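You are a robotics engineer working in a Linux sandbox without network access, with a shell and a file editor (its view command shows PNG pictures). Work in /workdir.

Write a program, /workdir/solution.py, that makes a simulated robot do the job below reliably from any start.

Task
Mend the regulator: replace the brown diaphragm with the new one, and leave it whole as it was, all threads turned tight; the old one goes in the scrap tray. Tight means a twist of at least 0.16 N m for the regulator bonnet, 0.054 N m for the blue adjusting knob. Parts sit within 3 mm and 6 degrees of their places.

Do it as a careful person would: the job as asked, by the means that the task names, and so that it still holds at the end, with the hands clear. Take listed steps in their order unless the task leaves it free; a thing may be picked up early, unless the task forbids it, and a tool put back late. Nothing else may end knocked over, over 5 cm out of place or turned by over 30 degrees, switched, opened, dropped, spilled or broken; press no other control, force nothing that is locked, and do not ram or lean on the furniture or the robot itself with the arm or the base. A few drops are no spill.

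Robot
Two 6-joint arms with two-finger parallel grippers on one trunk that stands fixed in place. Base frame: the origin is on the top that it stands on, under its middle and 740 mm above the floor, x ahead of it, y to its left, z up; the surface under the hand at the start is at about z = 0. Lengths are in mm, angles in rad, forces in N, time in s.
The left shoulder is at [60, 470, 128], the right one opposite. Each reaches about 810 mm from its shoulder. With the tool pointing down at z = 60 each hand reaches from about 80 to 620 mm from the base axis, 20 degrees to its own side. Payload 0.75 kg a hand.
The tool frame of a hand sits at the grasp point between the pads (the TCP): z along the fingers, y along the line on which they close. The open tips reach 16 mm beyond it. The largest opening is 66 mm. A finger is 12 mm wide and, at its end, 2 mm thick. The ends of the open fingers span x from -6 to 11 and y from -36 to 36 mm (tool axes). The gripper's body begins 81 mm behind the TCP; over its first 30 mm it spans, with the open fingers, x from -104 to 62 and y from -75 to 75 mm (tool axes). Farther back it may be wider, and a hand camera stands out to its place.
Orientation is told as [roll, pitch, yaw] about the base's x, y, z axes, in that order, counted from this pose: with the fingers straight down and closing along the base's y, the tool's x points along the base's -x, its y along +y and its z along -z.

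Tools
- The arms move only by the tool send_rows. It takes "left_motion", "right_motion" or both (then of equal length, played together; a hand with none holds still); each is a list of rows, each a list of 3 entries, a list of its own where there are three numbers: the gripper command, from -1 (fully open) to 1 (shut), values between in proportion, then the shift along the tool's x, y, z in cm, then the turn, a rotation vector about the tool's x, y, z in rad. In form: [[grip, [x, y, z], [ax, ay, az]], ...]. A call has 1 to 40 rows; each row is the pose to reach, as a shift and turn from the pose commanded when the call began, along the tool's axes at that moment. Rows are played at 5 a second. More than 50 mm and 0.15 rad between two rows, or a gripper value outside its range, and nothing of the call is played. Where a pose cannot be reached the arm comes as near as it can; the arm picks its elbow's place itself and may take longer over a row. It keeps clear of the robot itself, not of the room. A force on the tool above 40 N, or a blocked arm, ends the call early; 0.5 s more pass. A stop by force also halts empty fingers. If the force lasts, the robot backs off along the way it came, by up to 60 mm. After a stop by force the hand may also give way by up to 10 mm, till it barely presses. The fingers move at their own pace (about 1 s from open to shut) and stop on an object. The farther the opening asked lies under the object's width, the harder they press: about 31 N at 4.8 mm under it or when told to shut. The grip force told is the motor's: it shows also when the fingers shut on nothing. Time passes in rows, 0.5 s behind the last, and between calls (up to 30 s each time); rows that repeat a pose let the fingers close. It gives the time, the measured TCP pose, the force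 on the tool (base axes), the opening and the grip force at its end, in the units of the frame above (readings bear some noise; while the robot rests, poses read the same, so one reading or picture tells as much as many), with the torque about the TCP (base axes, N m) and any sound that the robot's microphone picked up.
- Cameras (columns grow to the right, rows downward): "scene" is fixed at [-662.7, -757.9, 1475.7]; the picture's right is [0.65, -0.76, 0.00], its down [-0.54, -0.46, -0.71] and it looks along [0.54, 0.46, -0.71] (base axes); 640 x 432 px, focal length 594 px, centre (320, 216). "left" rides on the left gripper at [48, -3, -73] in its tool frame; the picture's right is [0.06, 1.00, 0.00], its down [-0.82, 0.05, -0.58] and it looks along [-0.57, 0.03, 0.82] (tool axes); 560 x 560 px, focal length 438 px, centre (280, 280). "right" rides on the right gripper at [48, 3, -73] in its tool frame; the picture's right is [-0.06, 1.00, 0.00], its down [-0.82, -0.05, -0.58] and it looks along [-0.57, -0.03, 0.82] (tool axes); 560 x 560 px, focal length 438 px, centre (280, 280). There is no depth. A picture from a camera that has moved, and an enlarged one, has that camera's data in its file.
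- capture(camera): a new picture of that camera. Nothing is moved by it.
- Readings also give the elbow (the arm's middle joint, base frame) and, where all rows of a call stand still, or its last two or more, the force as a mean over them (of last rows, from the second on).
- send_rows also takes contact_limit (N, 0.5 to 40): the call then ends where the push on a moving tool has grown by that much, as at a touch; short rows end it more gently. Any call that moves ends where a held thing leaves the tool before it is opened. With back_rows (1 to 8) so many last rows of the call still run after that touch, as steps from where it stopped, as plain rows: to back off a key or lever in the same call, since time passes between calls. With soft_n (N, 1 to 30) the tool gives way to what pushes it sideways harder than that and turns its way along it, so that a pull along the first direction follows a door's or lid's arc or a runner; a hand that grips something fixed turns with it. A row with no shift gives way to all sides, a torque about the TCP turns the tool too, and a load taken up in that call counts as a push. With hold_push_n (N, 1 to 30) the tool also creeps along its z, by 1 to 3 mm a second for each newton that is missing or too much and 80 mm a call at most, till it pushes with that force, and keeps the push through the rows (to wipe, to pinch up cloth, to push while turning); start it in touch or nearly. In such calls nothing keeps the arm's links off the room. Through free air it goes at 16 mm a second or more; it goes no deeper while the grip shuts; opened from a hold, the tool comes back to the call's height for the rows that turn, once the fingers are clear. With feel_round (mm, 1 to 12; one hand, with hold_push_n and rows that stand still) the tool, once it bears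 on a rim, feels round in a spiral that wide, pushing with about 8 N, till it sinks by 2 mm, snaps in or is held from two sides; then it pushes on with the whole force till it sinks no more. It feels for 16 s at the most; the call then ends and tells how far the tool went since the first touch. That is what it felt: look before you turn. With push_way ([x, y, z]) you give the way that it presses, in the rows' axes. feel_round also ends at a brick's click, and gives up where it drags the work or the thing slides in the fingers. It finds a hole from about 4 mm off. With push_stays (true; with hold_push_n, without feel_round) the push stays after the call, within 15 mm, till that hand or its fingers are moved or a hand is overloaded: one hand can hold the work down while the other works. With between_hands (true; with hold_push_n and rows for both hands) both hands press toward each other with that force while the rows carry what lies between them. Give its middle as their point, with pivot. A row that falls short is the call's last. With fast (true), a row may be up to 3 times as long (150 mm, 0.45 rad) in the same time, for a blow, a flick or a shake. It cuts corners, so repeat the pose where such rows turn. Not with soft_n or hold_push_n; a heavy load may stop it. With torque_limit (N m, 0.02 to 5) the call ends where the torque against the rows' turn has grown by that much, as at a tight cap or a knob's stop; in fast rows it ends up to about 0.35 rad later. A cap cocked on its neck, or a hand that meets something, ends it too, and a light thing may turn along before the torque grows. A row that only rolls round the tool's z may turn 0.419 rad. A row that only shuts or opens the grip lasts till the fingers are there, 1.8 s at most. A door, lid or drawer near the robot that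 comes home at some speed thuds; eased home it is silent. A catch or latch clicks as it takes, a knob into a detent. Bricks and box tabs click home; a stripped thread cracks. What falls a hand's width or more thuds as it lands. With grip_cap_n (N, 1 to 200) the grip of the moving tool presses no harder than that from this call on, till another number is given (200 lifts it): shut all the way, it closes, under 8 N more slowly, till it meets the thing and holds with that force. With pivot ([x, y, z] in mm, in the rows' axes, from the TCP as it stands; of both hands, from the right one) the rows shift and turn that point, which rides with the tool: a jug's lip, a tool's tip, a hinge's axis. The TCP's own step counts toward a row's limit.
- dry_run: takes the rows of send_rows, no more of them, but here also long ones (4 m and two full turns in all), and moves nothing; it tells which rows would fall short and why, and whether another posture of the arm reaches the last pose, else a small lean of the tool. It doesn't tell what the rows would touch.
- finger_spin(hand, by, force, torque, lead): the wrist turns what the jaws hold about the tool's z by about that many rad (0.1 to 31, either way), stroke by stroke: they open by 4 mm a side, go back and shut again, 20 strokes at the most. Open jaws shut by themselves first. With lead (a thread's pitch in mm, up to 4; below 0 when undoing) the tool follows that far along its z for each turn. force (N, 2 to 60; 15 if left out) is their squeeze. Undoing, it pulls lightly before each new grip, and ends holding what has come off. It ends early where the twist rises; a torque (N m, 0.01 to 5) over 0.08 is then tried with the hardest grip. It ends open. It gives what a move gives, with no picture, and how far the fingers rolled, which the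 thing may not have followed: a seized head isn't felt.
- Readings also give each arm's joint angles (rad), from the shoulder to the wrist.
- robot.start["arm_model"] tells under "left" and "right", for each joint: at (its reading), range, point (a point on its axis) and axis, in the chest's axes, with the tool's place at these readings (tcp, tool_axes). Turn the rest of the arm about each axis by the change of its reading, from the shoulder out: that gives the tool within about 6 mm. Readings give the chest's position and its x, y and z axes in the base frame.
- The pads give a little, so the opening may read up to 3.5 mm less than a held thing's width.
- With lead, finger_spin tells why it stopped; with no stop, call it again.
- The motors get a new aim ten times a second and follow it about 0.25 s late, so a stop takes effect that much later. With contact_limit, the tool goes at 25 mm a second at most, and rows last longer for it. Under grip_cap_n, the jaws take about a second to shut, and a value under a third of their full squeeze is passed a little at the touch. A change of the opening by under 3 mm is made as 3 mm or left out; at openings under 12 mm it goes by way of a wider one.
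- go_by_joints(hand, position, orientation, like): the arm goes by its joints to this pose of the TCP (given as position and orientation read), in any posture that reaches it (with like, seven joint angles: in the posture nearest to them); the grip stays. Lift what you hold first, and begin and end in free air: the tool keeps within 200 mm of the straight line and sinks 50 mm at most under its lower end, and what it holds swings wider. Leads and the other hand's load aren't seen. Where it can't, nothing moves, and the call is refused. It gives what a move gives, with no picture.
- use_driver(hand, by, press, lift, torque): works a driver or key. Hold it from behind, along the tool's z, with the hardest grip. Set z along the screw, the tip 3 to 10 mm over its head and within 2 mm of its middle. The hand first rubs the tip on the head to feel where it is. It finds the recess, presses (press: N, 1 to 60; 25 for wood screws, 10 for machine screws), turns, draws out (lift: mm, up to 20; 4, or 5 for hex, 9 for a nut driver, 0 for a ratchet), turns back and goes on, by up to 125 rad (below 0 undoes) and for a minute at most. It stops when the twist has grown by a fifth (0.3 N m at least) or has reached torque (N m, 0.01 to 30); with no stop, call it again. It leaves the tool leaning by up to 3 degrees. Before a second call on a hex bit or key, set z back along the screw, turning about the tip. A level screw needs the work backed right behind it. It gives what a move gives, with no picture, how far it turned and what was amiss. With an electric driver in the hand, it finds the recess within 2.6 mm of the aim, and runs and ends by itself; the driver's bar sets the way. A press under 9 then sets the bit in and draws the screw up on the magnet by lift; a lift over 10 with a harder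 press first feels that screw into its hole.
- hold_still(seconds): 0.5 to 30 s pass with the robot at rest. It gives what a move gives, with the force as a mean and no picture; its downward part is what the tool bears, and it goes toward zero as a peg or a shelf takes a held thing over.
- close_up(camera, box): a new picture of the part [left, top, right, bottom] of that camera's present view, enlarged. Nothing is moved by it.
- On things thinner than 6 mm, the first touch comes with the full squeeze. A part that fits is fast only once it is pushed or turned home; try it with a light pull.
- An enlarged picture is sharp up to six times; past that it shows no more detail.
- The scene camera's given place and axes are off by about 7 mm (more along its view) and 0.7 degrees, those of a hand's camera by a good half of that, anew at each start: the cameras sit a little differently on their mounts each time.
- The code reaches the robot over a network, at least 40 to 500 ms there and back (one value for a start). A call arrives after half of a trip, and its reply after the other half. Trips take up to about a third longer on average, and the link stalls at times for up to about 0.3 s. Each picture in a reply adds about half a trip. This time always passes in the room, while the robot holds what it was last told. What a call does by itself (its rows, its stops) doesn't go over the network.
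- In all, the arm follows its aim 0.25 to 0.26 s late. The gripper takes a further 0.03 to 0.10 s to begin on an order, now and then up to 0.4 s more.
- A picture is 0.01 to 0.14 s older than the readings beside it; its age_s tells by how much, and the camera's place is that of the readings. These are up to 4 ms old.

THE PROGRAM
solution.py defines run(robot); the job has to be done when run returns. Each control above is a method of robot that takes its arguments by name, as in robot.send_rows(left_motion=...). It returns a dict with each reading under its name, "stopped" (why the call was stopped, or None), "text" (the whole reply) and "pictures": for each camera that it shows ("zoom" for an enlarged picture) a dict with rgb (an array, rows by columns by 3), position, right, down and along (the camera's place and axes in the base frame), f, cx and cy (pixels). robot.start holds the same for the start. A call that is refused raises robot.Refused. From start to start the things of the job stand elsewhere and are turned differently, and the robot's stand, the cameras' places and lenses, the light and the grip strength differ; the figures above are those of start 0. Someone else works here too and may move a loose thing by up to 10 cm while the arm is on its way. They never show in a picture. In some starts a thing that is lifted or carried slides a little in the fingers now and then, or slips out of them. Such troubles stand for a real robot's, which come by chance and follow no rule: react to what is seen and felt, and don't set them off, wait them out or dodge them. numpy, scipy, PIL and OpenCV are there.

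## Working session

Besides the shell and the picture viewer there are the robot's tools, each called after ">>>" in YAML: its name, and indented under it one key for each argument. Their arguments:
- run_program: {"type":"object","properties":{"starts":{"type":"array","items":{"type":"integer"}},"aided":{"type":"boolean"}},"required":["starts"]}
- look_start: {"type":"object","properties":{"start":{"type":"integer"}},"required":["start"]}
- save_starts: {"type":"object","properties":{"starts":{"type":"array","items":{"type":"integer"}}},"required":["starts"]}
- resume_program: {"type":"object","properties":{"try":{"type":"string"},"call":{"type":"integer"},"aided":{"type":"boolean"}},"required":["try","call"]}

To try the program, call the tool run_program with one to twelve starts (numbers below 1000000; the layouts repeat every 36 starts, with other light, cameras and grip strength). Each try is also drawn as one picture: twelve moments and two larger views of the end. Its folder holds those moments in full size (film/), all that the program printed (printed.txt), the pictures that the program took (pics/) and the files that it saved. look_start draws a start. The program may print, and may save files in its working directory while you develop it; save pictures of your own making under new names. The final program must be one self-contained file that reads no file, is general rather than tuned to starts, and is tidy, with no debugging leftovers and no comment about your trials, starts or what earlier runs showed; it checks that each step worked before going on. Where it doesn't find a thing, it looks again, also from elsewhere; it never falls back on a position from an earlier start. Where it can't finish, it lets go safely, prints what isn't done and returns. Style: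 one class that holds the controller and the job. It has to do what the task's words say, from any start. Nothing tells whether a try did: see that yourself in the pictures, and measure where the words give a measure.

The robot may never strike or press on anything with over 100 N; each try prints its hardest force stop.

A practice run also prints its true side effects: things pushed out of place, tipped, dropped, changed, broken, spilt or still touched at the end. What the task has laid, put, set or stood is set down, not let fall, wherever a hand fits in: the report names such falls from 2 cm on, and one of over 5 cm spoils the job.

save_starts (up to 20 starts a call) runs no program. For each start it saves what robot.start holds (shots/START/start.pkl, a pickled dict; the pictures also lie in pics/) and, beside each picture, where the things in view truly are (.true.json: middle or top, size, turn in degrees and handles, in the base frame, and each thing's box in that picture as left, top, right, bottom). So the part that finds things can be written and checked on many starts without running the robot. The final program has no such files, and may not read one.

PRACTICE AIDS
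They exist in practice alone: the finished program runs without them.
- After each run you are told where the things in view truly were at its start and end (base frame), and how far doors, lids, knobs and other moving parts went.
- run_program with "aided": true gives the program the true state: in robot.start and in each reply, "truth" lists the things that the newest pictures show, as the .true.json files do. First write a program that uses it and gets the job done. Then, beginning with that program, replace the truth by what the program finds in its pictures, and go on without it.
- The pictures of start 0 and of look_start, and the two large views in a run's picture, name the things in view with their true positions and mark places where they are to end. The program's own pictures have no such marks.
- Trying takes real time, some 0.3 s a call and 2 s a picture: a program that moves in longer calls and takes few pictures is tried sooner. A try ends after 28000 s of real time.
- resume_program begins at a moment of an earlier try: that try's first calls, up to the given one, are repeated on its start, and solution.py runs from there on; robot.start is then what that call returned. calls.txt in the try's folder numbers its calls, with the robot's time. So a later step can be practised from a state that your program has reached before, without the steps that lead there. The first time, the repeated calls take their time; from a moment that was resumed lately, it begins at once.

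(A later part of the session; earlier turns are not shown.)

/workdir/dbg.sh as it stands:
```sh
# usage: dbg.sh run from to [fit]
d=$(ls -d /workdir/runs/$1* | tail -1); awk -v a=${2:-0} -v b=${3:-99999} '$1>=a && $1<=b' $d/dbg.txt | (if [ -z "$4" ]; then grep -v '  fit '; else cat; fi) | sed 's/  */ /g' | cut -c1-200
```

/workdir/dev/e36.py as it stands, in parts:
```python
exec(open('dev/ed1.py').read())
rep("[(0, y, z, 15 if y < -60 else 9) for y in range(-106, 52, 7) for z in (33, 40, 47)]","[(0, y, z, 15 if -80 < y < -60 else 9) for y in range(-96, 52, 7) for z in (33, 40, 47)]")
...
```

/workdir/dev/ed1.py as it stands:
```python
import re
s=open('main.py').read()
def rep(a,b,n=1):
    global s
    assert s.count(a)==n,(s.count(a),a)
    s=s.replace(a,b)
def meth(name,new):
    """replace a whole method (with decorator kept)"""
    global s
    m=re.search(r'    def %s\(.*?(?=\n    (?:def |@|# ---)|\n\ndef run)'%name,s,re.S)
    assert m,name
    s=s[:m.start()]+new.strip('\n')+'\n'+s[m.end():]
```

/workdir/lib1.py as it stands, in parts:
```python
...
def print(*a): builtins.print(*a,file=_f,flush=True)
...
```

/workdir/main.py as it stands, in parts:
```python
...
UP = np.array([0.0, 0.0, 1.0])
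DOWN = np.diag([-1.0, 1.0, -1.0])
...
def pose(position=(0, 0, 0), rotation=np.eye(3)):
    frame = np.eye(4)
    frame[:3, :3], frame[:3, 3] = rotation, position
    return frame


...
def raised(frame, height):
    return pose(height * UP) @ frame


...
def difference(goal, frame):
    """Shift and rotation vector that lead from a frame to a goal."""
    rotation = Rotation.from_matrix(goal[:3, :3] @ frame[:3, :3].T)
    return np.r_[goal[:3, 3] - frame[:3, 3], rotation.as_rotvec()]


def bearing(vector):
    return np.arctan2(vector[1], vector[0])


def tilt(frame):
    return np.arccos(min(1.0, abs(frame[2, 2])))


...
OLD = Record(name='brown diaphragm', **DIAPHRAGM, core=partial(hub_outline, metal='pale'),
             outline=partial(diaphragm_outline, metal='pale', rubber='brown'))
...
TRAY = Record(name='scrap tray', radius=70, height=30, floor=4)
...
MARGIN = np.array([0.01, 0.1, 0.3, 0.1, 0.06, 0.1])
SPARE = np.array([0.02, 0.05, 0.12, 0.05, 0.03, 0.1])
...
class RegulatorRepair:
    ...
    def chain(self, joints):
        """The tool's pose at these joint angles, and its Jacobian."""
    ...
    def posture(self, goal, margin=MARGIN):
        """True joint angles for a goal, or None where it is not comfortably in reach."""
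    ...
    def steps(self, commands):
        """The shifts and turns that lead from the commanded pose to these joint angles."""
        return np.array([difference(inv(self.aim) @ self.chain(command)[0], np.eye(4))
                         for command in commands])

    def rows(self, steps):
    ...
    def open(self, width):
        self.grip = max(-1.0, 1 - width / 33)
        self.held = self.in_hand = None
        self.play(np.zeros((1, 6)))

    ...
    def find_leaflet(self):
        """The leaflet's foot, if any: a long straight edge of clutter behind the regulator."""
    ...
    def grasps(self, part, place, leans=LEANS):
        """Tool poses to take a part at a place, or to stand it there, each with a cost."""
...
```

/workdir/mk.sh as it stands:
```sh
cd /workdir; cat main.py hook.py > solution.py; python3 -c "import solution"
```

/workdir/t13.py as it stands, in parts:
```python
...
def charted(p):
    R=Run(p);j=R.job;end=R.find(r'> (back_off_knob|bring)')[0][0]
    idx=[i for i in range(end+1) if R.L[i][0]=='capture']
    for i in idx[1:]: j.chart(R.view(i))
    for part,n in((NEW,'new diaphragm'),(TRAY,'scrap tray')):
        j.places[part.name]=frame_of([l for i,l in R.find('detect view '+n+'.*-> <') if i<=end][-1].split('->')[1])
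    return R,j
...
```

>>> run_program:
  starts: [2,11,12,17,18,33]
  aided: true

```text
start 2: the program ran to its end; ended at 1031 s after 503 calls; force stops 0; side effects: none; picture: runs/035_start2/film.png
truly, at the start (base frame, mm): new diaphragm middle [36.0, 145.0, 9.0], turned -128.0 degrees; regulator bonnet middle [150.0, 320.0, 84.0], turned -90.0 degrees; blue adjusting knob middle [150.0, 320.0, 129.0], turned -90.0 degrees; scrap tray top [272.0, 44.0, 4.0], turned -80.0 degrees; leaflet middle [384.0, 376.0, 133.0], turned -77.0 degrees; hose chart middle [530.0, -450.0, 148.0], turned -90.0 degrees; red hose plug middle [268.0, -360.0, 9.0], turned -90.0 degrees; red hose middle [175.0, -287.0, 5.0]; scrap tray middle [272.0, 44.0, 15.0], turned -80.0 degrees; work gloves middle [418.0, 726.0, 13.0], turned -170.0 degrees; blue hose plug middle [268.0, -155.0, 9.0], turned -90.0 degrees
truly, at the end (base frame, mm): regulator bonnet middle [150.0, 320.0, 84.0], turned 170.0 degrees; blue adjusting knob middle [150.0, 320.0, 129.0], turned 170.0 degrees; brown diaphragm middle [275.0, 42.0, 13.0], turned 160.0 degrees; scrap tray top [272.0, 44.0, 4.0], turned -80.0 degrees; leaflet middle [384.0, 376.0, 133.0], turned -77.0 degrees; hose chart middle [530.0, -450.0, 148.0], turned -90.0 degrees; red hose plug middle [268.0, -360.0, 9.0], turned -90.0 degrees; red hose middle [175.0, -287.0, 5.0]; scrap tray middle [272.0, 44.0, 15.0], turned -80.0 degrees; blue hose plug middle [268.0, -155.0, 9.0], turned -90.0 degrees
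The regulator is mended.
calls 504 t 1030.8 cpu 22

start 11: the program ran to its end; ended at 994 s after 469 calls; force stops 0; side effects: none; picture: runs/035_start11/film.png
truly, at the start (base frame, mm): new diaphragm middle [83.0, 223.0, 9.0], turned -119.0 degrees; regulator bonnet middle [200.0, 320.0, 84.0], turned -90.0 degrees; blue adjusting knob middle [200.0, 320.0, 129.0], turned -90.0 degrees; scrap tray top [208.0, 124.0, 4.0], turned 6.0 degrees; leaflet middle [439.0, 266.0, 133.0], turned -84.0 degrees; red hose plug middle [318.0, -360.0, 9.0], turned -90.0 degrees; hose chart middle [580.0, -450.0, 148.0], turned -90.0 degrees; red hose middle [225.0, -287.0, 5.0]; scrap tray middle [208.0, 124.0, 15.0], turned 6.0 degrees; red hose plug middle [318.0, -215.0, 9.0], turned -90.0 degrees; blue hose plug middle [318.0, -155.0, 9.0], turned -90.0 degrees
truly, at the end (base frame, mm): regulator bonnet middle [200.0, 320.0, 84.0], turned -64.0 degrees; blue adjusting knob middle [200.0, 320.0, 129.0], turned -64.0 degrees; brown diaphragm middle [208.0, 123.0, 13.0], turned 156.0 degrees; scrap tray top [208.0, 124.0, 4.0], turned 6.0 degrees; leaflet middle [439.0, 266.0, 133.0], turned -84.0 degrees; scrap tray middle [208.0, 124.0, 15.0], turned 6.0 degrees; red hose plug middle [318.0, -360.0, 9.0], turned -90.0 degrees; hose chart middle [580.0, -450.0, 148.0], turned -90.0 degrees; red hose middle [225.0, -287.0, 5.0]; red hose plug middle [318.0, -215.0, 9.0], turned -90.0 degrees; blue hose plug middle [318.0, -155.0, 9.0], turned -90.0 degrees
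The regulator is mended.
calls 470 t 993.5 cpu 21

start 12: the program ran to its end; ended at 774 s after 372 calls; force stops 0; side effects: none; picture: runs/035_start12/film.png
truly, at the start (base frame, mm): new diaphragm middle [273.0, 139.0, 9.0], turned 23.0 degrees; regulator bonnet middle [200.0, 320.0, 84.0], turned -90.0 degrees; blue adjusting knob middle [200.0, 320.0, 129.0], turned -90.0 degrees; leaflet middle [506.0, 381.0, 133.0], turned -97.0 degrees; red hose plug middle [318.0, -360.0, 9.0], turned -90.0 degrees; hose chart middle [580.0, -450.0, 148.0], turned -90.0 degrees; red hose middle [225.0, -287.0, 5.0]; red hose plug middle [318.0, -215.0, 9.0], turned -90.0 degrees; scrap tray middle [89.0, 130.0, 15.0], turned -39.0 degrees
truly, at the end (base frame, mm): regulator bonnet middle [200.0, 320.0, 84.0], turned -22.0 degrees; blue adjusting knob middle [200.0, 320.0, 129.0], turned -22.0 degrees; red hose plug middle [318.0, -360.0, 9.0], turned -90.0 degrees; hose chart middle [580.0, -450.0, 148.0], turned -90.0 degrees; leaflet middle [506.0, 381.0, 133.0], turned -97.0 degrees; red hose middle [225.0, -287.0, 5.0]
The regulator is mended.
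calls 373 t 773.8 cpu 17

start 17: the program ran to its end; ended at 926 s after 473 calls; force stops 0; side effects: none; picture: runs/035_start17/film.png
truly, at the start (base frame, mm): new diaphragm middle [15.0, 186.0, 9.0], turned 165.0 degrees; regulator bonnet middle [150.0, 320.0, 84.0], turned -90.0 degrees; blue adjusting knob middle [150.0, 320.0, 129.0], turned -90.0 degrees; scrap tray top [166.0, 94.0, 4.0], turned -166.0 degrees; leaflet middle [354.0, 363.0, 133.0], turned -88.0 degrees; hose chart middle [530.0, -450.0, 148.0], turned -90.0 degrees; red hose plug middle [268.0, -360.0, 9.0], turned -90.0 degrees; red hose middle [175.0, -287.0, 5.0]; red hose plug middle [268.0, -215.0, 9.0], turned -90.0 degrees; blue hose plug middle [268.0, -155.0, 9.0], turned -90.0 degrees
truly, at the end (base frame, mm): regulator bonnet middle [150.0, 320.0, 84.0], turned 13.0 degrees; blue adjusting knob middle [150.0, 320.0, 129.0], turned 13.0 degrees; brown diaphragm middle [167.0, 97.0, 13.0], turned 114.0 degrees; scrap tray top [166.0, 94.0, 4.0], turned -166.0 degrees; leaflet middle [354.0, 363.0, 133.0], turned -88.0 degrees; hose chart middle [530.0, -450.0, 148.0], turned -90.0 degrees; red hose plug middle [268.0, -360.0, 9.0], turned -90.0 degrees; scrap tray middle [166.0, 94.0, 15.0], turned -166.0 degrees; red hose middle [175.0, -287.0, 5.0]; red hose plug middle [268.0, -215.0, 9.0], turned -90.0 degrees; blue hose plug middle [268.0, -155.0, 9.0], turned -90.0 degrees
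The regulator is mended.
calls 474 t 926.2 cpu 20

start 18: the program ran to its end; ended at 515 s after 244 calls; force stops 0; side effects: none; picture: runs/035_start18/film.png
truly, at the start (base frame, mm): new diaphragm middle [108.0, 51.0, 9.0], turned -29.0 degrees; regulator bonnet middle [150.0, 320.0, 84.0], turned -90.0 degrees; blue adjusting knob middle [150.0, 320.0, 129.0], turned -90.0 degrees; leaflet middle [419.0, 334.0, 133.0], turned -89.0 degrees; hose chart middle [530.0, -450.0, 148.0], turned -90.0 degrees; red hose plug middle [268.0, -360.0, 9.0], turned -90.0 degrees; red hose plug middle [268.0, -215.0, 9.0], turned -90.0 degrees; scrap tray middle [26.0, 231.0, 15.0], turned 68.0 degrees; blue hose plug middle [268.0, -155.0, 9.0], turned -90.0 degrees
truly, at the end (base frame, mm): new diaphragm middle [215.0, 87.0, 9.0], turned 57.0 degrees; green spring middle [294.0, 29.0, 16.0], turned 162.0 degrees; spring button middle [295.0, 29.0, 36.0], turned 163.0 degrees; regulator bonnet middle [229.0, 580.0, 32.0], turned 33.0 degrees; blue adjusting knob middle [229.0, 580.0, 80.0], turned 32.0 degrees; brown diaphragm middle [226.0, 7.0, 9.0], turned 154.0 degrees; blue hose plug middle [268.0, -155.0, 9.0], turned -90.0 degrees; hose chart middle [530.0, -450.0, 148.0], turned -90.0 degrees; red hose plug middle [268.0, -360.0, 9.0], turned -90.0 degrees; red hose plug middle [268.0, -215.0, 9.0], turned -90.0 degrees; scrap tray middle [26.0, 231.0, 15.0], turned 68.0 degrees; leaflet middle [419.0, 334.0, 133.0], turned -89.0 degrees
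Stopped: the place for the brown diaphragm is out of reach. Not done: scrap the brown diaphragm; fit the new diaphragm; put back the spring; put back and tighten the bonnet; tighten the knob.
calls 245 t 515.3 cpu 15

start 33: the program ran to its end; ended at 788 s after 399 calls; force stops 0; side effects: none; picture: runs/035_start33/film.png
truly, at the start (base frame, mm): new diaphragm middle [212.0, 225.0, 9.0], turned 62.0 degrees; regulator bonnet middle [250.0, 320.0, 84.0], turned -90.0 degrees; blue adjusting knob middle [250.0, 320.0, 129.0], turned -90.0 degrees; scrap tray top [196.0, 94.0, 4.0], turned -128.0 degrees; leaflet middle [465.0, 360.0, 133.0], turned -73.0 degrees; red hose plug middle [368.0, -360.0, 9.0], turned -90.0 degrees; red hose middle [275.0, -287.0, 5.0]; hose chart middle [630.0, -450.0, 148.0], turned -90.0 degrees; red hose plug middle [368.0, -215.0, 9.0], turned -90.0 degrees; scrap tray middle [196.0, 94.0, 15.0], turned -128.0 degrees
truly, at the end (base frame, mm): regulator bonnet middle [250.0, 320.0, 84.0], turned 46.0 degrees; blue adjusting knob middle [250.0, 320.0, 129.0], turned 46.0 degrees; brown diaphragm middle [199.0, 93.0, 13.0], turned -115.0 degrees; scrap tray top [196.0, 94.0, 4.0], turned -128.0 degrees; leaflet middle [465.0, 360.0, 133.0], turned -73.0 degrees; red hose plug middle [368.0, -360.0, 9.0], turned -90.0 degrees; scrap tray middle [196.0, 94.0, 15.0], turned -128.0 degrees; red hose middle [275.0, -287.0, 5.0]; hose chart middle [630.0, -450.0, 148.0], turned -90.0 degrees; red hose plug middle [368.0, -215.0, 9.0], turned -90.0 degrees
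The regulator is mended.
calls 400 t 787.5 cpu 18
```

```bash
cd /workdir && sh dbg.sh 035_start18 205 240 | grep -v TRUE | head -40 | cut -c1-260; cat > t19.py <<'E'
from t13 import *
R,j=charted('035_start18');j.find_leaflet()
print(j.limits, np.degrees(j.offsets), j.places['scrap tray'][:3,3])
j.held=OLD;j.in_hand=pose([0,0,23],DOWN)
spot=raised(j.places[TRAY.name],4)
G=sorted(j.grasps(OLD,spot,np.arange(0,1.3,.07)),key=lambda o:o[0])
for c,t in G:
    ends=(t,t@pose(-35*UP));q=[j.posture(e,MARGIN*0) for e in ends]
    if q[0] is not None: print('%.0f lean %.2f yaw %.2f'%(c,tilt(t),bearing(-t[:3,0])),q[0],q[1],[j.posture(e,MARGIN+SPARE) is not None for e in ends])
E
python3 t19.py | head -40
```

```text
 205 site view -> <[148.2 315.3 0.3] t0.1 y-1> 
 205 site view -> <[148.2 315.3 0.3] t0.1 y-1> 
 205 seated brown diaphragm <[148.1 315.8 56.2] t0.3 y-1> -> True 
 205 detect view brown diaphragm <[148.2 314.7 57.1] t0.0 y-1> 40 -> <[148.1 315.8 57.3] t0.0 y0> 
 205 settle -> True n=0 at <[148.7 314.7 108.8] t0.8 y45> err [-0.6 1.1 0.5] F[-0.2, -0.7, 5.5]
 206 move -> True n=1 at <[148.6 315.5 83.1] t0.6 y44> err [-0.4 0.3 -0.8] F[-0.4, -0.5, 5.6]
 207 settle -> True n=1 at <[148.2 316. 79.2] t0.3 y45> err [-0.1 -0.2 1. ] F[-0.4, 1.8, -0.5]
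 208 site view -> <[148.3 315.4 0.1] t0.0 y-1> 
 208 site view -> <[148.3 315.4 0.1] t0.0 y-1> 
 208 seated brown diaphragm <[148.1 315.8 56.5] t0.3 y-1> -> True 
 208 detect view brown diaphragm <[148.1 315.8 57.3] t0.0 y0> 40 -> <[148.1 315.8 57.1] t0.0 y0> 
 209 shut 200 -> None gap 13.6 force 31.5
 211 move -> True n=1 at <[147.9 316.9 95.1] t0.3 y44> err [ 0.4 -1.3 2. ] F[-0.6, -1.7, -7.5]
 211 < pick -> True 
 212 inspect -> True in_hand [-0.52 -0.36 21.88] axis [0.3 0. ] place <[147.7 317.1 73.5] t0.5 y44>
 212 > discard brown diaphragm t=481.0
 213 !! None left hand would fall short: row 5 (row 5: the arm would meet the robot's body; short by 19.0 mm and 3.822 rad; another posture of the arm reaches the last pose)
 213 admits <[ 35.3 218.4 34.4] t35.8 y158> -> False 
 214 !! None left hand would fall short: row 6 (row 6: the arm would meet the robot's body; short by 20.0 mm and 4.73 rad; another posture of the arm reaches the last pose)
 214 admits <[ 33.6 225.6 33.5] t27.7 y-167> -> False 
 215 !! None left hand would fall short: row 6 (row 6: the arm would meet the robot's body; short by 17.0 mm and 4.957 rad; another posture of the arm reaches the last pose)
 215 admits <[ 33.7 229.3 34. ] t31.7 y-150> -> False 
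 216 !! None left hand would fall short: row 6 (row 6: the arm would meet the robot's body; short by 15.0 mm and 4.782 rad; another posture of the arm reaches the last pose)
 216 admits <[ 34.8 229.9 34.4] t35.8 y-150> -> False 
 217 !! None left hand would fall short: row 6 (row 6: the arm would meet the robot's body; short by 18.0 mm and 4.485 rad; another posture of the arm reaches the last pose)
 217 admits <[ 34.9 225.9 34. ] t31.7 y-167> -> False 
 218 !! None left hand would fall short: row 5 (row 5: the arm would meet the robot's body; short by 18.0 mm and 3.683 rad; another posture of the arm reaches the last pose)
 218 admits <[ 36.4 218. 34.7] t39.8 y158> -> False 
 219 !! None left hand would fall short: row 6 (row 6: the arm would meet the robot's body; short by 17.0 mm and 4.294 rad; another posture of the arm reaches the last pose)
 219 admits <[ 36.1 226.2 34.4] t35.8 y-167> -> False 
 220 !! None left hand would fall short: row 6 (row 6: the arm would meet the robot's body; short by 14.0 mm and 4.625 rad; another posture of the arm reaches the last pose)
 220 admits <[ 35.8 230.5 34.7] t39.8 y-150> -> False 
 221 !! None left hand would fall short: row 5 (row 5: the arm would meet the robot's body; short by 20.0 mm and 4.171 rad; another posture of the arm reaches the last pose)
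 221 admits <[ 35.1 222.3 34. ] t31.7 y176> -> False 
 222 !! None left hand would fall short: row 6 (row 6: the arm would meet the robot's body; short by 16.0 mm and 4.136 rad; another posture of the arm reaches the last pose)
 222 admits <[ 37.3 226.5 34.7] t39.8 y-167> -> False 
 223 !! None left hand would fall short: row 5 (row 5: the arm would meet the robot's body; short by 19.0 mm and 4.032 rad; another posture of the arm reaches the last pose)
 223 admits <[ 36.3 222.2 34.4] t35.8 y176> -> False 
 224 !! None left hand would fall short: row 5 (row 5: the arm would meet the robot's body; short by 18.0 mm and 3.595 rad; another posture of the arm reaches the last pose)
 224 admits <[ 37.5 217.6 34.8] t43.8 y158> -> False 
[[-1.1  -1.82  0.03 -3.05 -1.83 -3.05]
 [ 1.33  1.22  3.11  3.05  2.2   3.05]] [ 0.   -0.09 -0.07  2.96 -0.42  2.73] [ 23.2 223.6   0. ]
88 lean 0.56 yaw -2.32 [ 1.3  -0.29  2.73  0.93  0.6  -1.77] [ 1.2  -0.44  2.7   0.75  0.77 -1.64] [False, False]
96 lean 0.56 yaw 2.76 [ 1.32  0.1   2.27  0.49  1.17 -2.48] [ 1.28  0.06  2.19  0.45  1.29 -2.46] [False, True]
107 lean 0.49 yaw -2.62 [ 1.3  -0.19  2.6   0.74  0.75 -1.87] [ 1.22 -0.31  2.57  0.63  0.9  -1.81] [False, True]
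110 lean 0.63 yaw -2.32 [ 1.24 -0.28  2.76  1.07  0.63 -1.97] [ 1.11 -0.44  2.74  0.87  0.8  -1.82] [False, False]
111 lean 0.63 yaw 2.76 [ 1.29  0.14  2.25  0.52  1.22 -2.53] [ 1.24  0.11  2.17  0.48  1.34 -2.51] [True, True]
122 lean 0.56 yaw -2.62 [ 1.23 -0.18  2.62  0.84  0.78 -2.02] [ 1.14 -0.29  2.58  0.72  0.93 -1.95] [True, True]
125 lean 0.84 yaw 2.46 [ 1.31  0.35  2.05  0.46  1.49 -2.73] [ 1.27  0.35  1.94  0.43  1.59 -2.71] [False, True]
129 lean 0.49 yaw -2.92 [ 1.29 -0.1   2.5   0.65  0.89 -2.09] [ 1.22 -0.18  2.45  0.58  1.03 -2.05] [True, True]
142 lean 0.63 yaw -2.62 [ 1.17 -0.16  2.64  0.92  0.82 -2.16] [ 1.06 -0.26  2.6   0.8   0.97 -2.08] [True, True]
153 lean 0.56 yaw -2.92 [ 1.23 -0.07  2.5   0.72  0.93 -2.2 ] [ 1.15 -0.15  2.45  0.64  1.06 -2.15] [True, True]
159 lean 0.49 yaw 3.06 [ 1.31 -0.01  2.39  0.55  1.01 -2.27] [ 1.25 -0.07  2.33  0.5   1.14 -2.24] [False, True]
166 lean 0.70 yaw 2.76 [ 1.26  0.19  2.22  0.55  1.27 -2.57] [ 1.21  0.16  2.14  0.5   1.38 -2.55] [True, True]
166 lean 0.70 yaw -2.32 [ 1.16 -0.26  2.79  1.2   0.68 -2.15] [ 1.02 -0.42  2.77  0.97  0.85 -1.99] [False, False]
175 lean 0.70 yaw -2.62 [ 1.11 -0.12  2.65  1.    0.87 -2.28] [ 0.99 -0.23  2.62  0.86  1.01 -2.2 ] [True, True]
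180 lean 0.91 yaw 2.46 [ 1.3   0.4   2.02  0.48  1.54 -2.75] [ 1.26  0.4   1.91  0.45  1.65 -2.72] [True, True]
183 lean 0.63 yaw -2.92 [ 1.17 -0.04  2.5   0.78  0.97 -2.29] [ 1.09 -0.12  2.45  0.69  1.1  -2.25] [True, True]
192 lean 0.56 yaw 3.06 [ 1.26  0.02  2.38  0.6   1.05 -2.34] [ 1.2  -0.04  2.32  0.54  1.18 -2.31] [True, True]
200 lean 0.84 yaw -2.32 [ 1.02 -0.18  2.83  1.38  0.82 -2.47] [ 0.85 -0.33  2.82  1.13  0.96 -2.31] [False, False]
214 lean 0.91 yaw -2.32 [ 0.96 -0.12  2.85  1.45  0.89 -2.61] [ 0.76 -0.26  2.84  1.19  1.02 -2.46] [False, False]
221 lean 0.70 yaw -2.92 [ 1.12 -0.01  2.5   0.83  1.02 -2.38] [ 1.03 -0.08  2.45  0.74  1.14 -2.33] [True, True]
223 lean 0.77 yaw -2.32 [ 1.09 -0.23  2.81  1.3   0.75 -2.32] [ 0.93 -0.38  2.8   1.06  0.9  -2.16] [False, False]
231 lean 0.63 yaw 3.06 [ 1.22  0.06  2.37  0.64  1.1  -2.41] [ 1.15  0.    2.31  0.58  1.22 -2.38] [True, True]
250 lean 0.77 yaw 2.76 [ 1.23  0.23  2.2   0.57  1.32 -2.61] [ 1.18  0.21  2.12  0.53  1.43 -2.59] [True, True]
266 lean 0.70 yaw 3.06 [ 1.18  0.1   2.36  0.68  1.15 -2.48] [ 1.11  0.05  2.29  0.62  1.27 -2.44] [True, True]
269 lean 0.91 yaw 2.76 [ 1.18  0.32  2.16  0.61  1.42 -2.68] [ 1.13  0.31  2.07  0.57  1.53 -2.65] [True, True]
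271 lean 0.77 yaw -2.62 [ 1.05 -0.09  2.66  1.06  0.92 -2.4 ] [ 0.92 -0.18  2.63  0.92  1.05 -2.32] [True, True]
272 lean 0.77 yaw -2.92 [ 1.08  0.04  2.5   0.87  1.07 -2.46] [ 0.98 -0.03  2.45  0.78  1.19 -2.42] [True, True]
275 lean 0.84 yaw 2.76 [ 1.21  0.27  2.18  0.59  1.37 -2.64] [ 1.15  0.26  2.09  0.55  1.48 -2.62] [True, True]
279 lean 0.98 yaw 2.46 [ 1.28  0.44  1.99  0.49  1.59 -2.76] [ 1.24  0.45  1.88  0.46  1.7  -2.74] [True, True]
290 lean 0.98 yaw 2.76 [ 1.16  0.37  2.14  0.63  1.47 -2.7 ] [ 1.11  0.36  2.04  0.59  1.57 -2.68] [True, True]
314 lean 0.77 yaw 3.06 [ 1.14  0.14  2.35  0.71  1.2  -2.53] [ 1.07  0.1   2.28  0.65  1.31 -2.5 ] [True, True]
330 lean 0.98 yaw -2.32 [ 0.89 -0.05  2.86  1.49  0.97 -2.75] [ 0.69 -0.18  2.85  1.23  1.07 -2.61] [False, False]
351 lean 0.84 yaw -2.92 [ 1.03  0.08  2.5   0.91  1.11 -2.54] [ 0.94  0.02  2.45  0.81  1.23 -2.49] [True, True]
386 lean 0.91 yaw -2.92 [ 1.    0.13  2.49  0.94  1.16 -2.61] [ 0.89  0.08  2.44  0.84  1.27 -2.56] [True, True]
403 lean 0.77 yaw -2.02 [ 1.29 -0.38  2.93  1.65  0.48 -2.22] [ 1.12 -0.63  2.94  1.15  0.64 -1.8 ] [False, False]
408 lean 0.98 yaw -2.92 [ 0.96  0.18  2.48  0.96  1.21 -2.67] [ 0.86  0.14  2.43  0.86  1.31 -2.62] [True, True]
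422 lean 0.84 yaw -2.62 [ 0.99 -0.04  2.67  1.11  0.98 -2.51] [ 0.86 -0.13  2.63  0.96  1.1  -2.43] [True, True]
430 lean 0.91 yaw -2.62 [ 0.94  0.01  2.67  1.15  1.03 -2.6 ] [ 0.8  -0.07  2.64  1.    1.15 -2.53] [True, True]
```

```bash
cd /workdir && cat > dev/e37.py <<'E'
exec(open('dev/ed1.py').read())
rep('''        return np.array([difference(inv(self.aim) @ self.chain(command)[0], np.eye(4))
                         for command in commands])
''','''        steps = np.array([difference(inv(self.aim) @ self.chain(command)[0], np.eye(4))
                          for command in commands])
        for before, rotation in zip(steps[:, 3:], steps[1:, 3:]):
            if norm(rotation - before) > np.pi:
                rotation *= 1 - 2 * np.pi / norm(rotation)
        return steps
''')
open('main.py','w').write(s)
E
python3 dev/e37.py; sh mk.sh
```

```text
(no output)
```

>>> run_program:
  starts: [18,7,13,14,15,16]
  aided: true

```text
start 18: the program ran to its end; ended at 1352 s after 733 calls; force stops 0; side effects: none; picture: runs/036_start18/film.png
truly, at the start (base frame, mm): new diaphragm middle [108.0, 51.0, 9.0], turned -29.0 degrees; regulator bonnet middle [150.0, 320.0, 84.0], turned -90.0 degrees; blue adjusting knob middle [150.0, 320.0, 129.0], turned -90.0 degrees; leaflet middle [419.0, 334.0, 133.0], turned -89.0 degrees; hose chart middle [530.0, -450.0, 148.0], turned -90.0 degrees; red hose plug middle [268.0, -360.0, 9.0], turned -90.0 degrees; red hose plug middle [268.0, -215.0, 9.0], turned -90.0 degrees; scrap tray middle [26.0, 231.0, 15.0], turned 68.0 degrees; blue hose plug middle [268.0, -155.0, 9.0], turned -90.0 degrees
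truly, at the end (base frame, mm): regulator bonnet middle [150.0, 320.0, 84.0], turned -38.0 degrees; blue adjusting knob middle [150.0, 320.0, 129.0], turned -38.0 degrees; brown diaphragm middle [26.0, 229.0, 13.0], turned 24.0 degrees; scrap tray middle [26.0, 231.0, 15.0], turned 68.0 degrees; hose chart middle [530.0, -450.0, 148.0], turned -90.0 degrees; leaflet middle [419.0, 334.0, 133.0], turned -89.0 degrees; red hose plug middle [268.0, -360.0, 9.0], turned -90.0 degrees; red hose plug middle [268.0, -215.0, 9.0], turned -90.0 degrees; blue hose plug middle [268.0, -155.0, 9.0], turned -90.0 degrees
The regulator is mended.
calls 734 t 1352.3 cpu 29

start 7: the program ran to its end; ended at 726 s after 407 calls; force stops 0; side effects: none; picture: runs/036_start7/film.png
truly, at the start (base frame, mm): new diaphragm middle [183.0, 131.0, 9.0], turned 118.0 degrees; regulator bonnet middle [250.0, 220.0, 84.0], turned -90.0 degrees; blue adjusting knob middle [250.0, 220.0, 129.0], turned -90.0 degrees; scrap tray top [171.0, -69.0, 4.0], turned -93.0 degrees; leaflet middle [454.0, 286.0, 133.0], turned -87.0 degrees; red hose plug middle [368.0, -460.0, 9.0], turned -90.0 degrees; red hose middle [275.0, -387.0, 5.0]; red hose plug middle [368.0, -315.0, 9.0], turned -90.0 degrees; blue hose plug middle [368.0, -255.0, 9.0], turned -90.0 degrees; work gloves middle [518.0, 626.0, 13.0], turned -170.0 degrees; hose chart middle [630.0, -550.0, 148.0], turned -90.0 degrees
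truly, at the end (base frame, mm): regulator bonnet middle [250.0, 220.0, 84.0], turned -62.0 degrees; blue adjusting knob middle [250.0, 220.0, 129.0], turned -62.0 degrees; brown diaphragm middle [173.0, -71.0, 13.0], turned 59.0 degrees; scrap tray top [171.0, -69.0, 4.0], turned -93.0 degrees; leaflet middle [454.0, 286.0, 133.0], turned -87.0 degrees; red hose plug middle [368.0, -460.0, 9.0], turned -90.0 degrees; red hose middle [275.0, -387.0, 5.0]; red hose plug middle [368.0, -315.0, 9.0], turned -90.0 degrees; blue hose plug middle [368.0, -255.0, 9.0], turned -90.0 degrees; scrap tray middle [171.0, -69.0, 15.0], turned -93.0 degrees; hose chart middle [630.0, -550.0, 148.0], turned -90.0 degrees
The regulator is mended.
calls 408 t 725.7 cpu 18

start 13: the program ran to its end; ended at 728 s after 372 calls; force stops 0; side effects: none; picture: runs/036_start13/film.png
truly, at the start (base frame, mm): new diaphragm middle [195.0, 81.0, 9.0], turned 139.0 degrees; regulator bonnet middle [300.0, 120.0, 84.0], turned -90.0 degrees; blue adjusting knob middle [300.0, 120.0, 129.0], turned -90.0 degrees; scrap tray top [222.0, -150.0, 4.0], turned -78.0 degrees; scrap tray middle [222.0, -150.0, 15.0], turned -78.0 degrees; leaflet middle [574.0, 34.0, 133.0], turned -100.0 degrees; blue hose plug middle [418.0, -355.0, 9.0], turned -90.0 degrees
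truly, at the end (base frame, mm): regulator bonnet middle [300.0, 120.0, 84.0], turned -145.0 degrees; blue adjusting knob middle [300.0, 120.0, 129.0], turned -145.0 degrees; brown diaphragm middle [228.0, -159.0, 13.0], turned 133.0 degrees; scrap tray top [222.0, -151.0, 4.0], turned -78.0 degrees; red hose middle [325.0, -487.0, 5.0]; red hose plug middle [418.0, -415.0, 9.0], turned -90.0 degrees; red hose plug middle [418.0, -560.0, 9.0], turned -90.0 degrees; blue hose plug middle [418.0, -355.0, 9.0], turned -90.0 degrees; leaflet middle [574.0, 34.0, 133.0], turned -100.0 degrees; scrap tray middle [222.0, -151.0, 15.0], turned -78.0 degrees
The regulator is mended.
calls 373 t 728.4 cpu 16

start 14: the program ran to its end; ended at 838 s after 463 calls; force stops 0; side effects: none; picture: runs/036_start14/film.png
truly, at the start (base frame, mm): new diaphragm middle [300.0, 148.0, 9.0], turned 173.0 degrees; regulator bonnet middle [200.0, 120.0, 84.0], turned -90.0 degrees; blue adjusting knob middle [200.0, 120.0, 129.0], turned -90.0 degrees; scrap tray top [152.0, -120.0, 4.0], turned -24.0 degrees; work gloves middle [468.0, 526.0, 13.0], turned -170.0 degrees; red hose plug middle [318.0, -415.0, 9.0], turned -90.0 degrees; red hose plug middle [318.0, -560.0, 9.0], turned -90.0 degrees; red hose middle [225.0, -487.0, 5.0]; blue hose plug middle [318.0, -355.0, 9.0], turned -90.0 degrees; hose chart middle [580.0, -650.0, 148.0], turned -90.0 degrees; leaflet middle [460.0, 62.0, 133.0], turned -93.0 degrees
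truly, at the end (base frame, mm): regulator bonnet middle [200.0, 120.0, 84.0], turned 50.0 degrees; blue adjusting knob middle [200.0, 120.0, 129.0], turned 50.0 degrees; brown diaphragm middle [155.0, -123.0, 13.0], turned 74.0 degrees; scrap tray top [152.0, -121.0, 4.0], turned -24.0 degrees; leaflet middle [460.0, 62.0, 133.0], turned -93.0 degrees; red hose plug middle [318.0, -415.0, 9.0], turned -90.0 degrees; red hose plug middle [318.0, -560.0, 9.0], turned -90.0 degrees; red hose middle [225.0, -487.0, 5.0]; blue hose plug middle [318.0, -355.0, 9.0], turned -90.0 degrees; scrap tray middle [152.0, -121.0, 15.0], turned -24.0 degrees; hose chart middle [580.0, -650.0, 148.0], turned -90.0 degrees
The regulator is mended.
calls 464 t 837.9 cpu 19

start 15: the program ran to its end; ended at 1104 s after 561 calls; force stops 2, the hardest at 40 N; side effects: none; picture: runs/036_start15/film.png
truly, at the start (base frame, mm): new diaphragm middle [167.0, 30.0, 9.0], turned -90.0 degrees; regulator bonnet middle [250.0, 70.0, 84.0], turned -90.0 degrees; blue adjusting knob middle [250.0, 70.0, 129.0], turned -90.0 degrees; scrap tray top [187.0, -104.0, 4.0], turned -73.0 degrees; scrap tray middle [187.0, -104.0, 15.0], turned -73.0 degrees; leaflet middle [497.0, 76.0, 133.0], turned -105.0 degrees; work gloves middle [518.0, 476.0, 13.0], turned -170.0 degrees
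truly, at the end (base frame, mm): regulator bonnet middle [250.0, 70.0, 84.0], turned -23.0 degrees; blue adjusting knob middle [250.0, 70.0, 129.0], turned -23.0 degrees; brown diaphragm middle [189.0, -102.0, 13.0], turned 93.0 degrees; scrap tray top [187.0, -104.0, 4.0], turned -73.0 degrees; red hose middle [275.0, -537.0, 5.0]; red hose plug middle [368.0, -465.0, 9.0], turned -90.0 degrees; blue hose plug middle [368.0, -405.0, 9.0], turned -90.0 degrees; leaflet middle [497.0, 76.0, 133.0], turned -105.0 degrees; scrap tray middle [187.0, -104.0, 15.0], turned -73.0 degrees; red hose plug middle [368.0, -610.0, 9.0], turned -90.0 degrees; hose chart middle [630.0, -700.0, 148.0], turned -90.0 degrees
The regulator is mended.
calls 562 t 1104.0 cpu 22

start 16: the program ran to its end; ended at 901 s after 420 calls; force stops 0; side effects: none; picture: runs/036_start16/film.png
truly, at the start (base frame, mm): new diaphragm middle [117.0, -2.0, 9.0], turned -12.0 degrees; regulator bonnet middle [300.0, 120.0, 84.0], turned -90.0 degrees; blue adjusting knob middle [300.0, 120.0, 129.0], turned -90.0 degrees; scrap tray top [363.0, -61.0, 4.0], turned -122.0 degrees; scrap tray middle [363.0, -61.0, 15.0], turned -122.0 degrees; leaflet middle [611.0, 139.0, 133.0], turned -86.0 degrees; blue hose plug middle [418.0, -355.0, 9.0], turned -90.0 degrees; work gloves middle [568.0, 526.0, 13.0], turned -170.0 degrees
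truly, at the end (base frame, mm): regulator bonnet middle [300.0, 120.0, 84.0], turned 57.0 degrees; blue adjusting knob middle [300.0, 120.0, 129.0], turned 57.0 degrees; brown diaphragm middle [365.0, -62.0, 13.0], turned 163.0 degrees; scrap tray top [364.0, -62.0, 4.0], turned -122.0 degrees; red hose middle [325.0, -487.0, 5.0]; red hose plug middle [418.0, -415.0, 9.0], turned -90.0 degrees; red hose plug middle [418.0, -560.0, 9.0], turned -90.0 degrees; scrap tray middle [364.0, -62.0, 15.0], turned -122.0 degrees; blue hose plug middle [418.0, -355.0, 9.0], turned -90.0 degrees; leaflet middle [611.0, 139.0, 133.0], turned -86.0 degrees
The regulator is mended.
calls 421 t 901.1 cpu 18
```

```bash
cd /workdir && cat > ol.sh <<'E'
# outline of a run: big steps and trouble only
for r in "$@"; do d=$(ls -d /workdir/runs/$r* | tail -1); echo "== $d"; grep -E '> (bring|relocate|search|park|tighten)|< .*-> False|stopped|heard|inspect -> False|left the|Error' $d/dbg.txt | sed -E 's/  */ /g; s/ t=[0-9.]+//; s/ (g|None) / /; s/diaphragm//; s/\(the readings.*//; s/the force on the tool passed its limit/F/' | grep -v "torque\|twist" | cut -c1-70 | tr '\n' ';'; echo; done
E
sh ol.sh 036_start18 036_start15
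```

```text
== /workdir/runs/036_start18
 60 > search scrap tray (view,view,view,view,view,view,view,view,view,; 63 > search new  (view,view,view,view,view,view,view,view,view,view); 66 > bring new  g; 79 > park new ; 118 > bring bonnet g; 150 > park bonnet; 169 > bring spring g; 183 > park spring; 198 > bring brown  g; 227 > bring new  g; 261 > bring spring g; 293 > park spring; 306 < install -> False ; 332 > park spring; 351 < install -> False ; 374 > park spring; 388 < install -> False ; 429 > park spring; 444 < install -> False ; 489 > park spring; 505 < install -> False ; 559 > park spring; 573 < install -> False ; 615 > bring bonnet g; 662 > tighten bonnet; 700 > tighten knob;
== /workdir/runs/036_start15
 59 > search scrap tray (view,view,view,view,view,view,view,view,view,; 62 > search new  (view,view,view,view,view,view,view,view,view,view); 65 > bring new  g; 74 !! stopped in row 3 (left hand): F at 40 N ; 75 !! stopped in row 8 (left hand): F at 40 N ; 76 < pick -> False ; 102 > park new ; 146 > bring bonnet g; 186 > park bonnet; 202 > bring spring g; 217 > park spring; 233 > bring brown  g; 263 > bring new  g; 295 > bring spring g; 354 < install -> False ; 383 > park spring; 399 < install -> False ; 439 > bring bonnet g; 484 > tighten bonnet; 527 > tighten knob;
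```

```bash
cd /workdir && sh dbg.sh 036_start18 261 332 | grep -v "TRUE [rbsl]\| site \|seated\|admits\|in reach" | sed 's/spring //; s/ F\[/ F[/' | cut -c1-150 | head -90
```

```text
 261 detect view new diaphragm <[148.4 316.2 60. ] t1.2 y-1> 40 -> <[148.7 315.8 57.2] t0.0 y0> 
 261 < release -> <[148.7 315.8 57.2] t0.0 y0> 
 261 < install -> True 
 261 < bring -> None 
 261 > bring g t=572.8
 261 > pick t=572.8
 263 choose -> <[262.3 1.1 23.7] t0.0 y-67> 
 264 move -> True n=1 at <[262.2 2. 100.4] t0.8 y-67> err [ 0.1 -0.9 1.1] F[-4.7, 12.9, -1.4]
 265 move -> True n=1 at <[262.9 1.2 80.9] t0.1 y-66> err [-0.6 -0.2 -1.2] F[0.7, -2.4, 3.5]
 266 detect view <[262.3 1. -0.3] t0.2 y-67> 40 -> <[262.4 1.3 0.7] t0.4 y-67> 
 266 settle -> True n=0 at <[262.9 1.2 80.9] t0.1 y-66> err [-0.5 0.1 -0.2] F[0.7, -2.4, 3.5]
 267 move -> True n=1 at <[262.9 1.1 27.2] t0.2 y-66> err [-0.6 0.2 -0.4] F[1.2, -0.8, 4.9]
 268 settle -> True n=1 at <[262. 1.4 24.6] t0.5 y-66> err [ 0.3 -0.1 0.1] F[-4.2, 9.1, 2.1]
 269 detect view <[262.4 1.3 0.7] t0.4 y-67> 40 -> <[262.7 1.4 0.1] t0.2 y-67> 
 270 TRUE green [268.0, 8.0, 16.0] tilt 0 [0.0, 32.0]
 270 shut 18 -> None gap 24.4 force 17.3
 272 TRUE green [267.0, 10.0, 21.0] tilt 1 [4.0, 37.0]
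 272 move -> True n=1 at <[260.8 4.4 27.7] t2.0 y-66> err [ 0.9 -2. 7.3] F[-0.8, 1.6, -6.5]
 272 < pick -> True 
 273 inspect -> True in_hand [-0.7 -0.05 22.88] axis [ 1. -0.7] place <[260.9 3.7 5.2] t1.1 y-67>
 273 > install t=591.2
 274 TRUE green [267.0, 10.0, 100.0] tilt 2 [84.0, 117.0]
 274 move -> True n=1 at <[260.1 4. 107.1] t3.1 y-67> err [0.7 0.4 9. ] F[1.1, -1.0, -7.1]
 275 TRUE green [163.0, 281.0, 109.0] tilt 1 [93.0, 125.0]
 276 TRUE green [149.0, 320.0, 111.0] tilt 1 [95.0, 127.0]
 276 move -> True n=2 at <[146.9 315.7 118.9] t1.5 y-1> err [ 0.8 -0.4 -0.7] F[3.5, -8.3, -0.3]
 277 inspect -> True in_hand [-0.72 0.1 23.1 ] axis [ 0.9 -0.9] place <[147.4 315.1 95.8] t0.7 y-1>
 277 lowered -> False 
 278 TRUE green [151.0, 319.0, 101.0] tilt 1 [85.0, 118.0]
 278 move -> True n=1 at <[149.4 314.9 109.3] t1.6 y-1> err [-0.9 0.8 -0.1] F[-0.1, -1.6, 4.5]
 279 TRUE green [150.0, 319.0, 98.0] tilt 1 [82.0, 114.0]
 279 settle -> True n=1 at <[148.3 315.1 105.8] t1.2 y-1> err [0.1 0.6 0.4] F[-0.5, 1.6, -0.1]
 279 align 83.21 1.00 -> False 
 280 inspect -> True in_hand [-0.7 0.06 23.04] axis [ 0.9 -0.8] place <[148.5 315. 82.8] t0.3 y-1>
 280 lowered -> False 
 281 TRUE new diaphragm [150.0, 320.0, 66.0] tilt 0 [57.0, 75.0]
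 281 TRUE green [153.0, 318.0, 90.0] tilt 5 [73.0, 108.0]
 281 move -> True n=1 at <[150.7 313.7 93.8] t2.0 y-1> err [-2. 1.6 -2.7] F[0.0, 0.2, 18.3]
 282 TRUE green [154.0, 318.0, 90.0] tilt 9 [71.0, 108.0]
 283 TRUE new diaphragm [149.0, 320.0, 66.0] tilt 0 [57.0, 75.0]
 283 TRUE green [151.0, 320.0, 84.0] tilt 10 [65.0, 103.0]
 284 TRUE green [151.0, 319.0, 88.0] tilt 9 [69.0, 106.0]
 284 settle -> True n=3 at <[148.2 315.6 88.9] t2.0 y-1> err [ 0.4 -0.2 -0.8] F[4.7, -5.9, 0.2]
 284 align 65 0.70 -> False 
 285 inspect -> True in_hand [-1.07 0.24 16.76] axis [ 3.8 -1.4] place <[149.1 315.1 72.3] t3.7 y-1>
 285 lowered -> False 
 286 TRUE green [152.0, 320.0, 82.0] tilt 13 [62.0, 101.0]
 286 move -> True n=1 at <[149. 316.4 83.5] t3.8 y-1> err [ 0.2 -1.3 1.3] F[-2.8, 3.9, -3.3]
 287 TRUE new diaphragm [150.0, 319.0, 66.0] tilt 0 [57.0, 75.0]
 287 TRUE green [152.0, 318.0, 81.0] tilt 13 [61.0, 100.0]
 287 settle -> True n=1 at <[149.3 314.4 82.4] t3.8 y-1> err [-0.1 0.6 -0.6] F[0.3, 3.5, 5.5]
 287 align 65 0.70 -> False 
 288 inspect -> True in_hand [-1.08 0.36 16.78] axis [ 3.8 -1.9] place <[149.5 314.1 65.6] t0.5 y-1>
 288 lowered -> False 
 288 align 65 0.70 -> True 
 289 TRUE green [151.0, 319.0, 78.0] tilt 7 [60.0, 97.0]
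 290 TRUE green [149.0, 319.0, 77.0] tilt 1 [61.0, 94.0]
 290 creep 61.13 [-1.08 0.36 16.78] -> True n=2 at <[148.3 314.6 77.5] t4.4 y-1> F[-3.6, 4.8, 6.9]
 291 inspect -> True in_hand [ 0.88 0.22 21.61] axis [-5.6 -0.3] place <[145.7 314.5 56.2] t9.9 y-1>
 292 TRUE new diaphragm [149.0, 320.0, 66.0] tilt 0 [57.0, 75.0]
 292 TRUE green [147.0, 319.0, 103.0] tilt 2 [87.0, 119.0]
 292 move -> True n=1 at <[146.5 315.2 103.3] t4.7 y-1> err [ 1.8 -0.6 1.4] F[0.5, -1.3, -8.2]
 293 inspect -> True in_hand [-0.87 0.12 17.69] axis [ 0.8 -0.6] place <[145.9 314.9 85.8] t3.8 y-1>
 293 > park t=621.6
 294 choose -> <[219.8 120.6 17.7] t1.0 y-65> 
 295 TRUE green [147.0, 320.0, 111.0] tilt 2 [95.0, 128.0]
 295 move -> True n=1 at <[145.9 315.5 111.4] t4.7 y-1> err [ 0.7 -0.3 0.4] F[0.8, -0.4, -8.1]
 296 TRUE green [223.0, 128.0, 111.0] tilt 2 [95.0, 128.0]
 296 move -> True n=1 at <[219.4 121.8 111. ] t1.3 y-66> err [ 0.4 -1.2 0.7] F[-3.5, 10.3, -1.3]
 297 TRUE green [224.0, 126.0, 47.0] tilt 2 [31.0, 64.0]
 297 move -> True n=1 at <[219.9 120.6 47. ] t1.3 y-65> err [-0.1 -0. 0.7] F[1.0, -1.7, 3.6]
 298 inspect -> True in_hand [-0.83 -0.01 17.62] axis [ 0.9 -0.3] place <[220.4 119.6 29.1] t0.4 y-65>
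 298 > set_down <[220. 120. 0.] t0.0 y-65> t=631.3
 299 TRUE green [224.0, 127.0, 22.0] tilt 2 [6.0, 39.0]
 299 move -> True n=1 at <[220.1 121.3 21.9] t1.0 y-65> err [-0.2 -0.8 -0.3] F[2.1, -1.7, 3.1]
 300 inspect -> True in_hand [-0.79 -0. 17.46] axis [ 0.9 -0.4] place <[220.6 120.4 4.5] t0.2 y-65>
 301 TRUE green [223.0, 128.0, 20.0] tilt 2 [3.0, 36.0]
 302 TRUE green [223.0, 129.0, 16.0] tilt 1 [0.0, 33.0]
 302 creep -0.50 [-0.79 -0. 17.46] -> True n=2 at <[219.2 123.5 16.1] t2.1 y-65> F[-3.4, 8.2, -0.2]
 302 > release t=637.0
 304 TRUE green [223.0, 129.0, 16.0] tilt 0 [0.0, 32.0]
 305 move -> True n=1 at <[220.6 121.1 72. ] t2.6 y-66> err [-0.1 0.4 2. ] F[-0.5, 0.1, -7.8]
 306 detect view <[219.2 123.3 -1.4] t1.2 y-65> 40 -> <[218.6 123.4 0.4] t1.7 y-65> 
 306 < release -> <[218.6 123.4 0.4] t1.7 y-65> 
 306 < set_down -> <[218.6 123.4 0.4] t1.7 y-65> 
 306 < park -> True 
 306 < install -> False 
 306 > pick t=643.0
 308 choose -> <[218.9 123.2 24.4] t0.0 y-65> 
 309 move -> True n=1 at <[219.3 123.4 78.8] t0.3 y-66> err [-0.4 -0.2 1.7] F[6.8, -11.5, -0.8]
```

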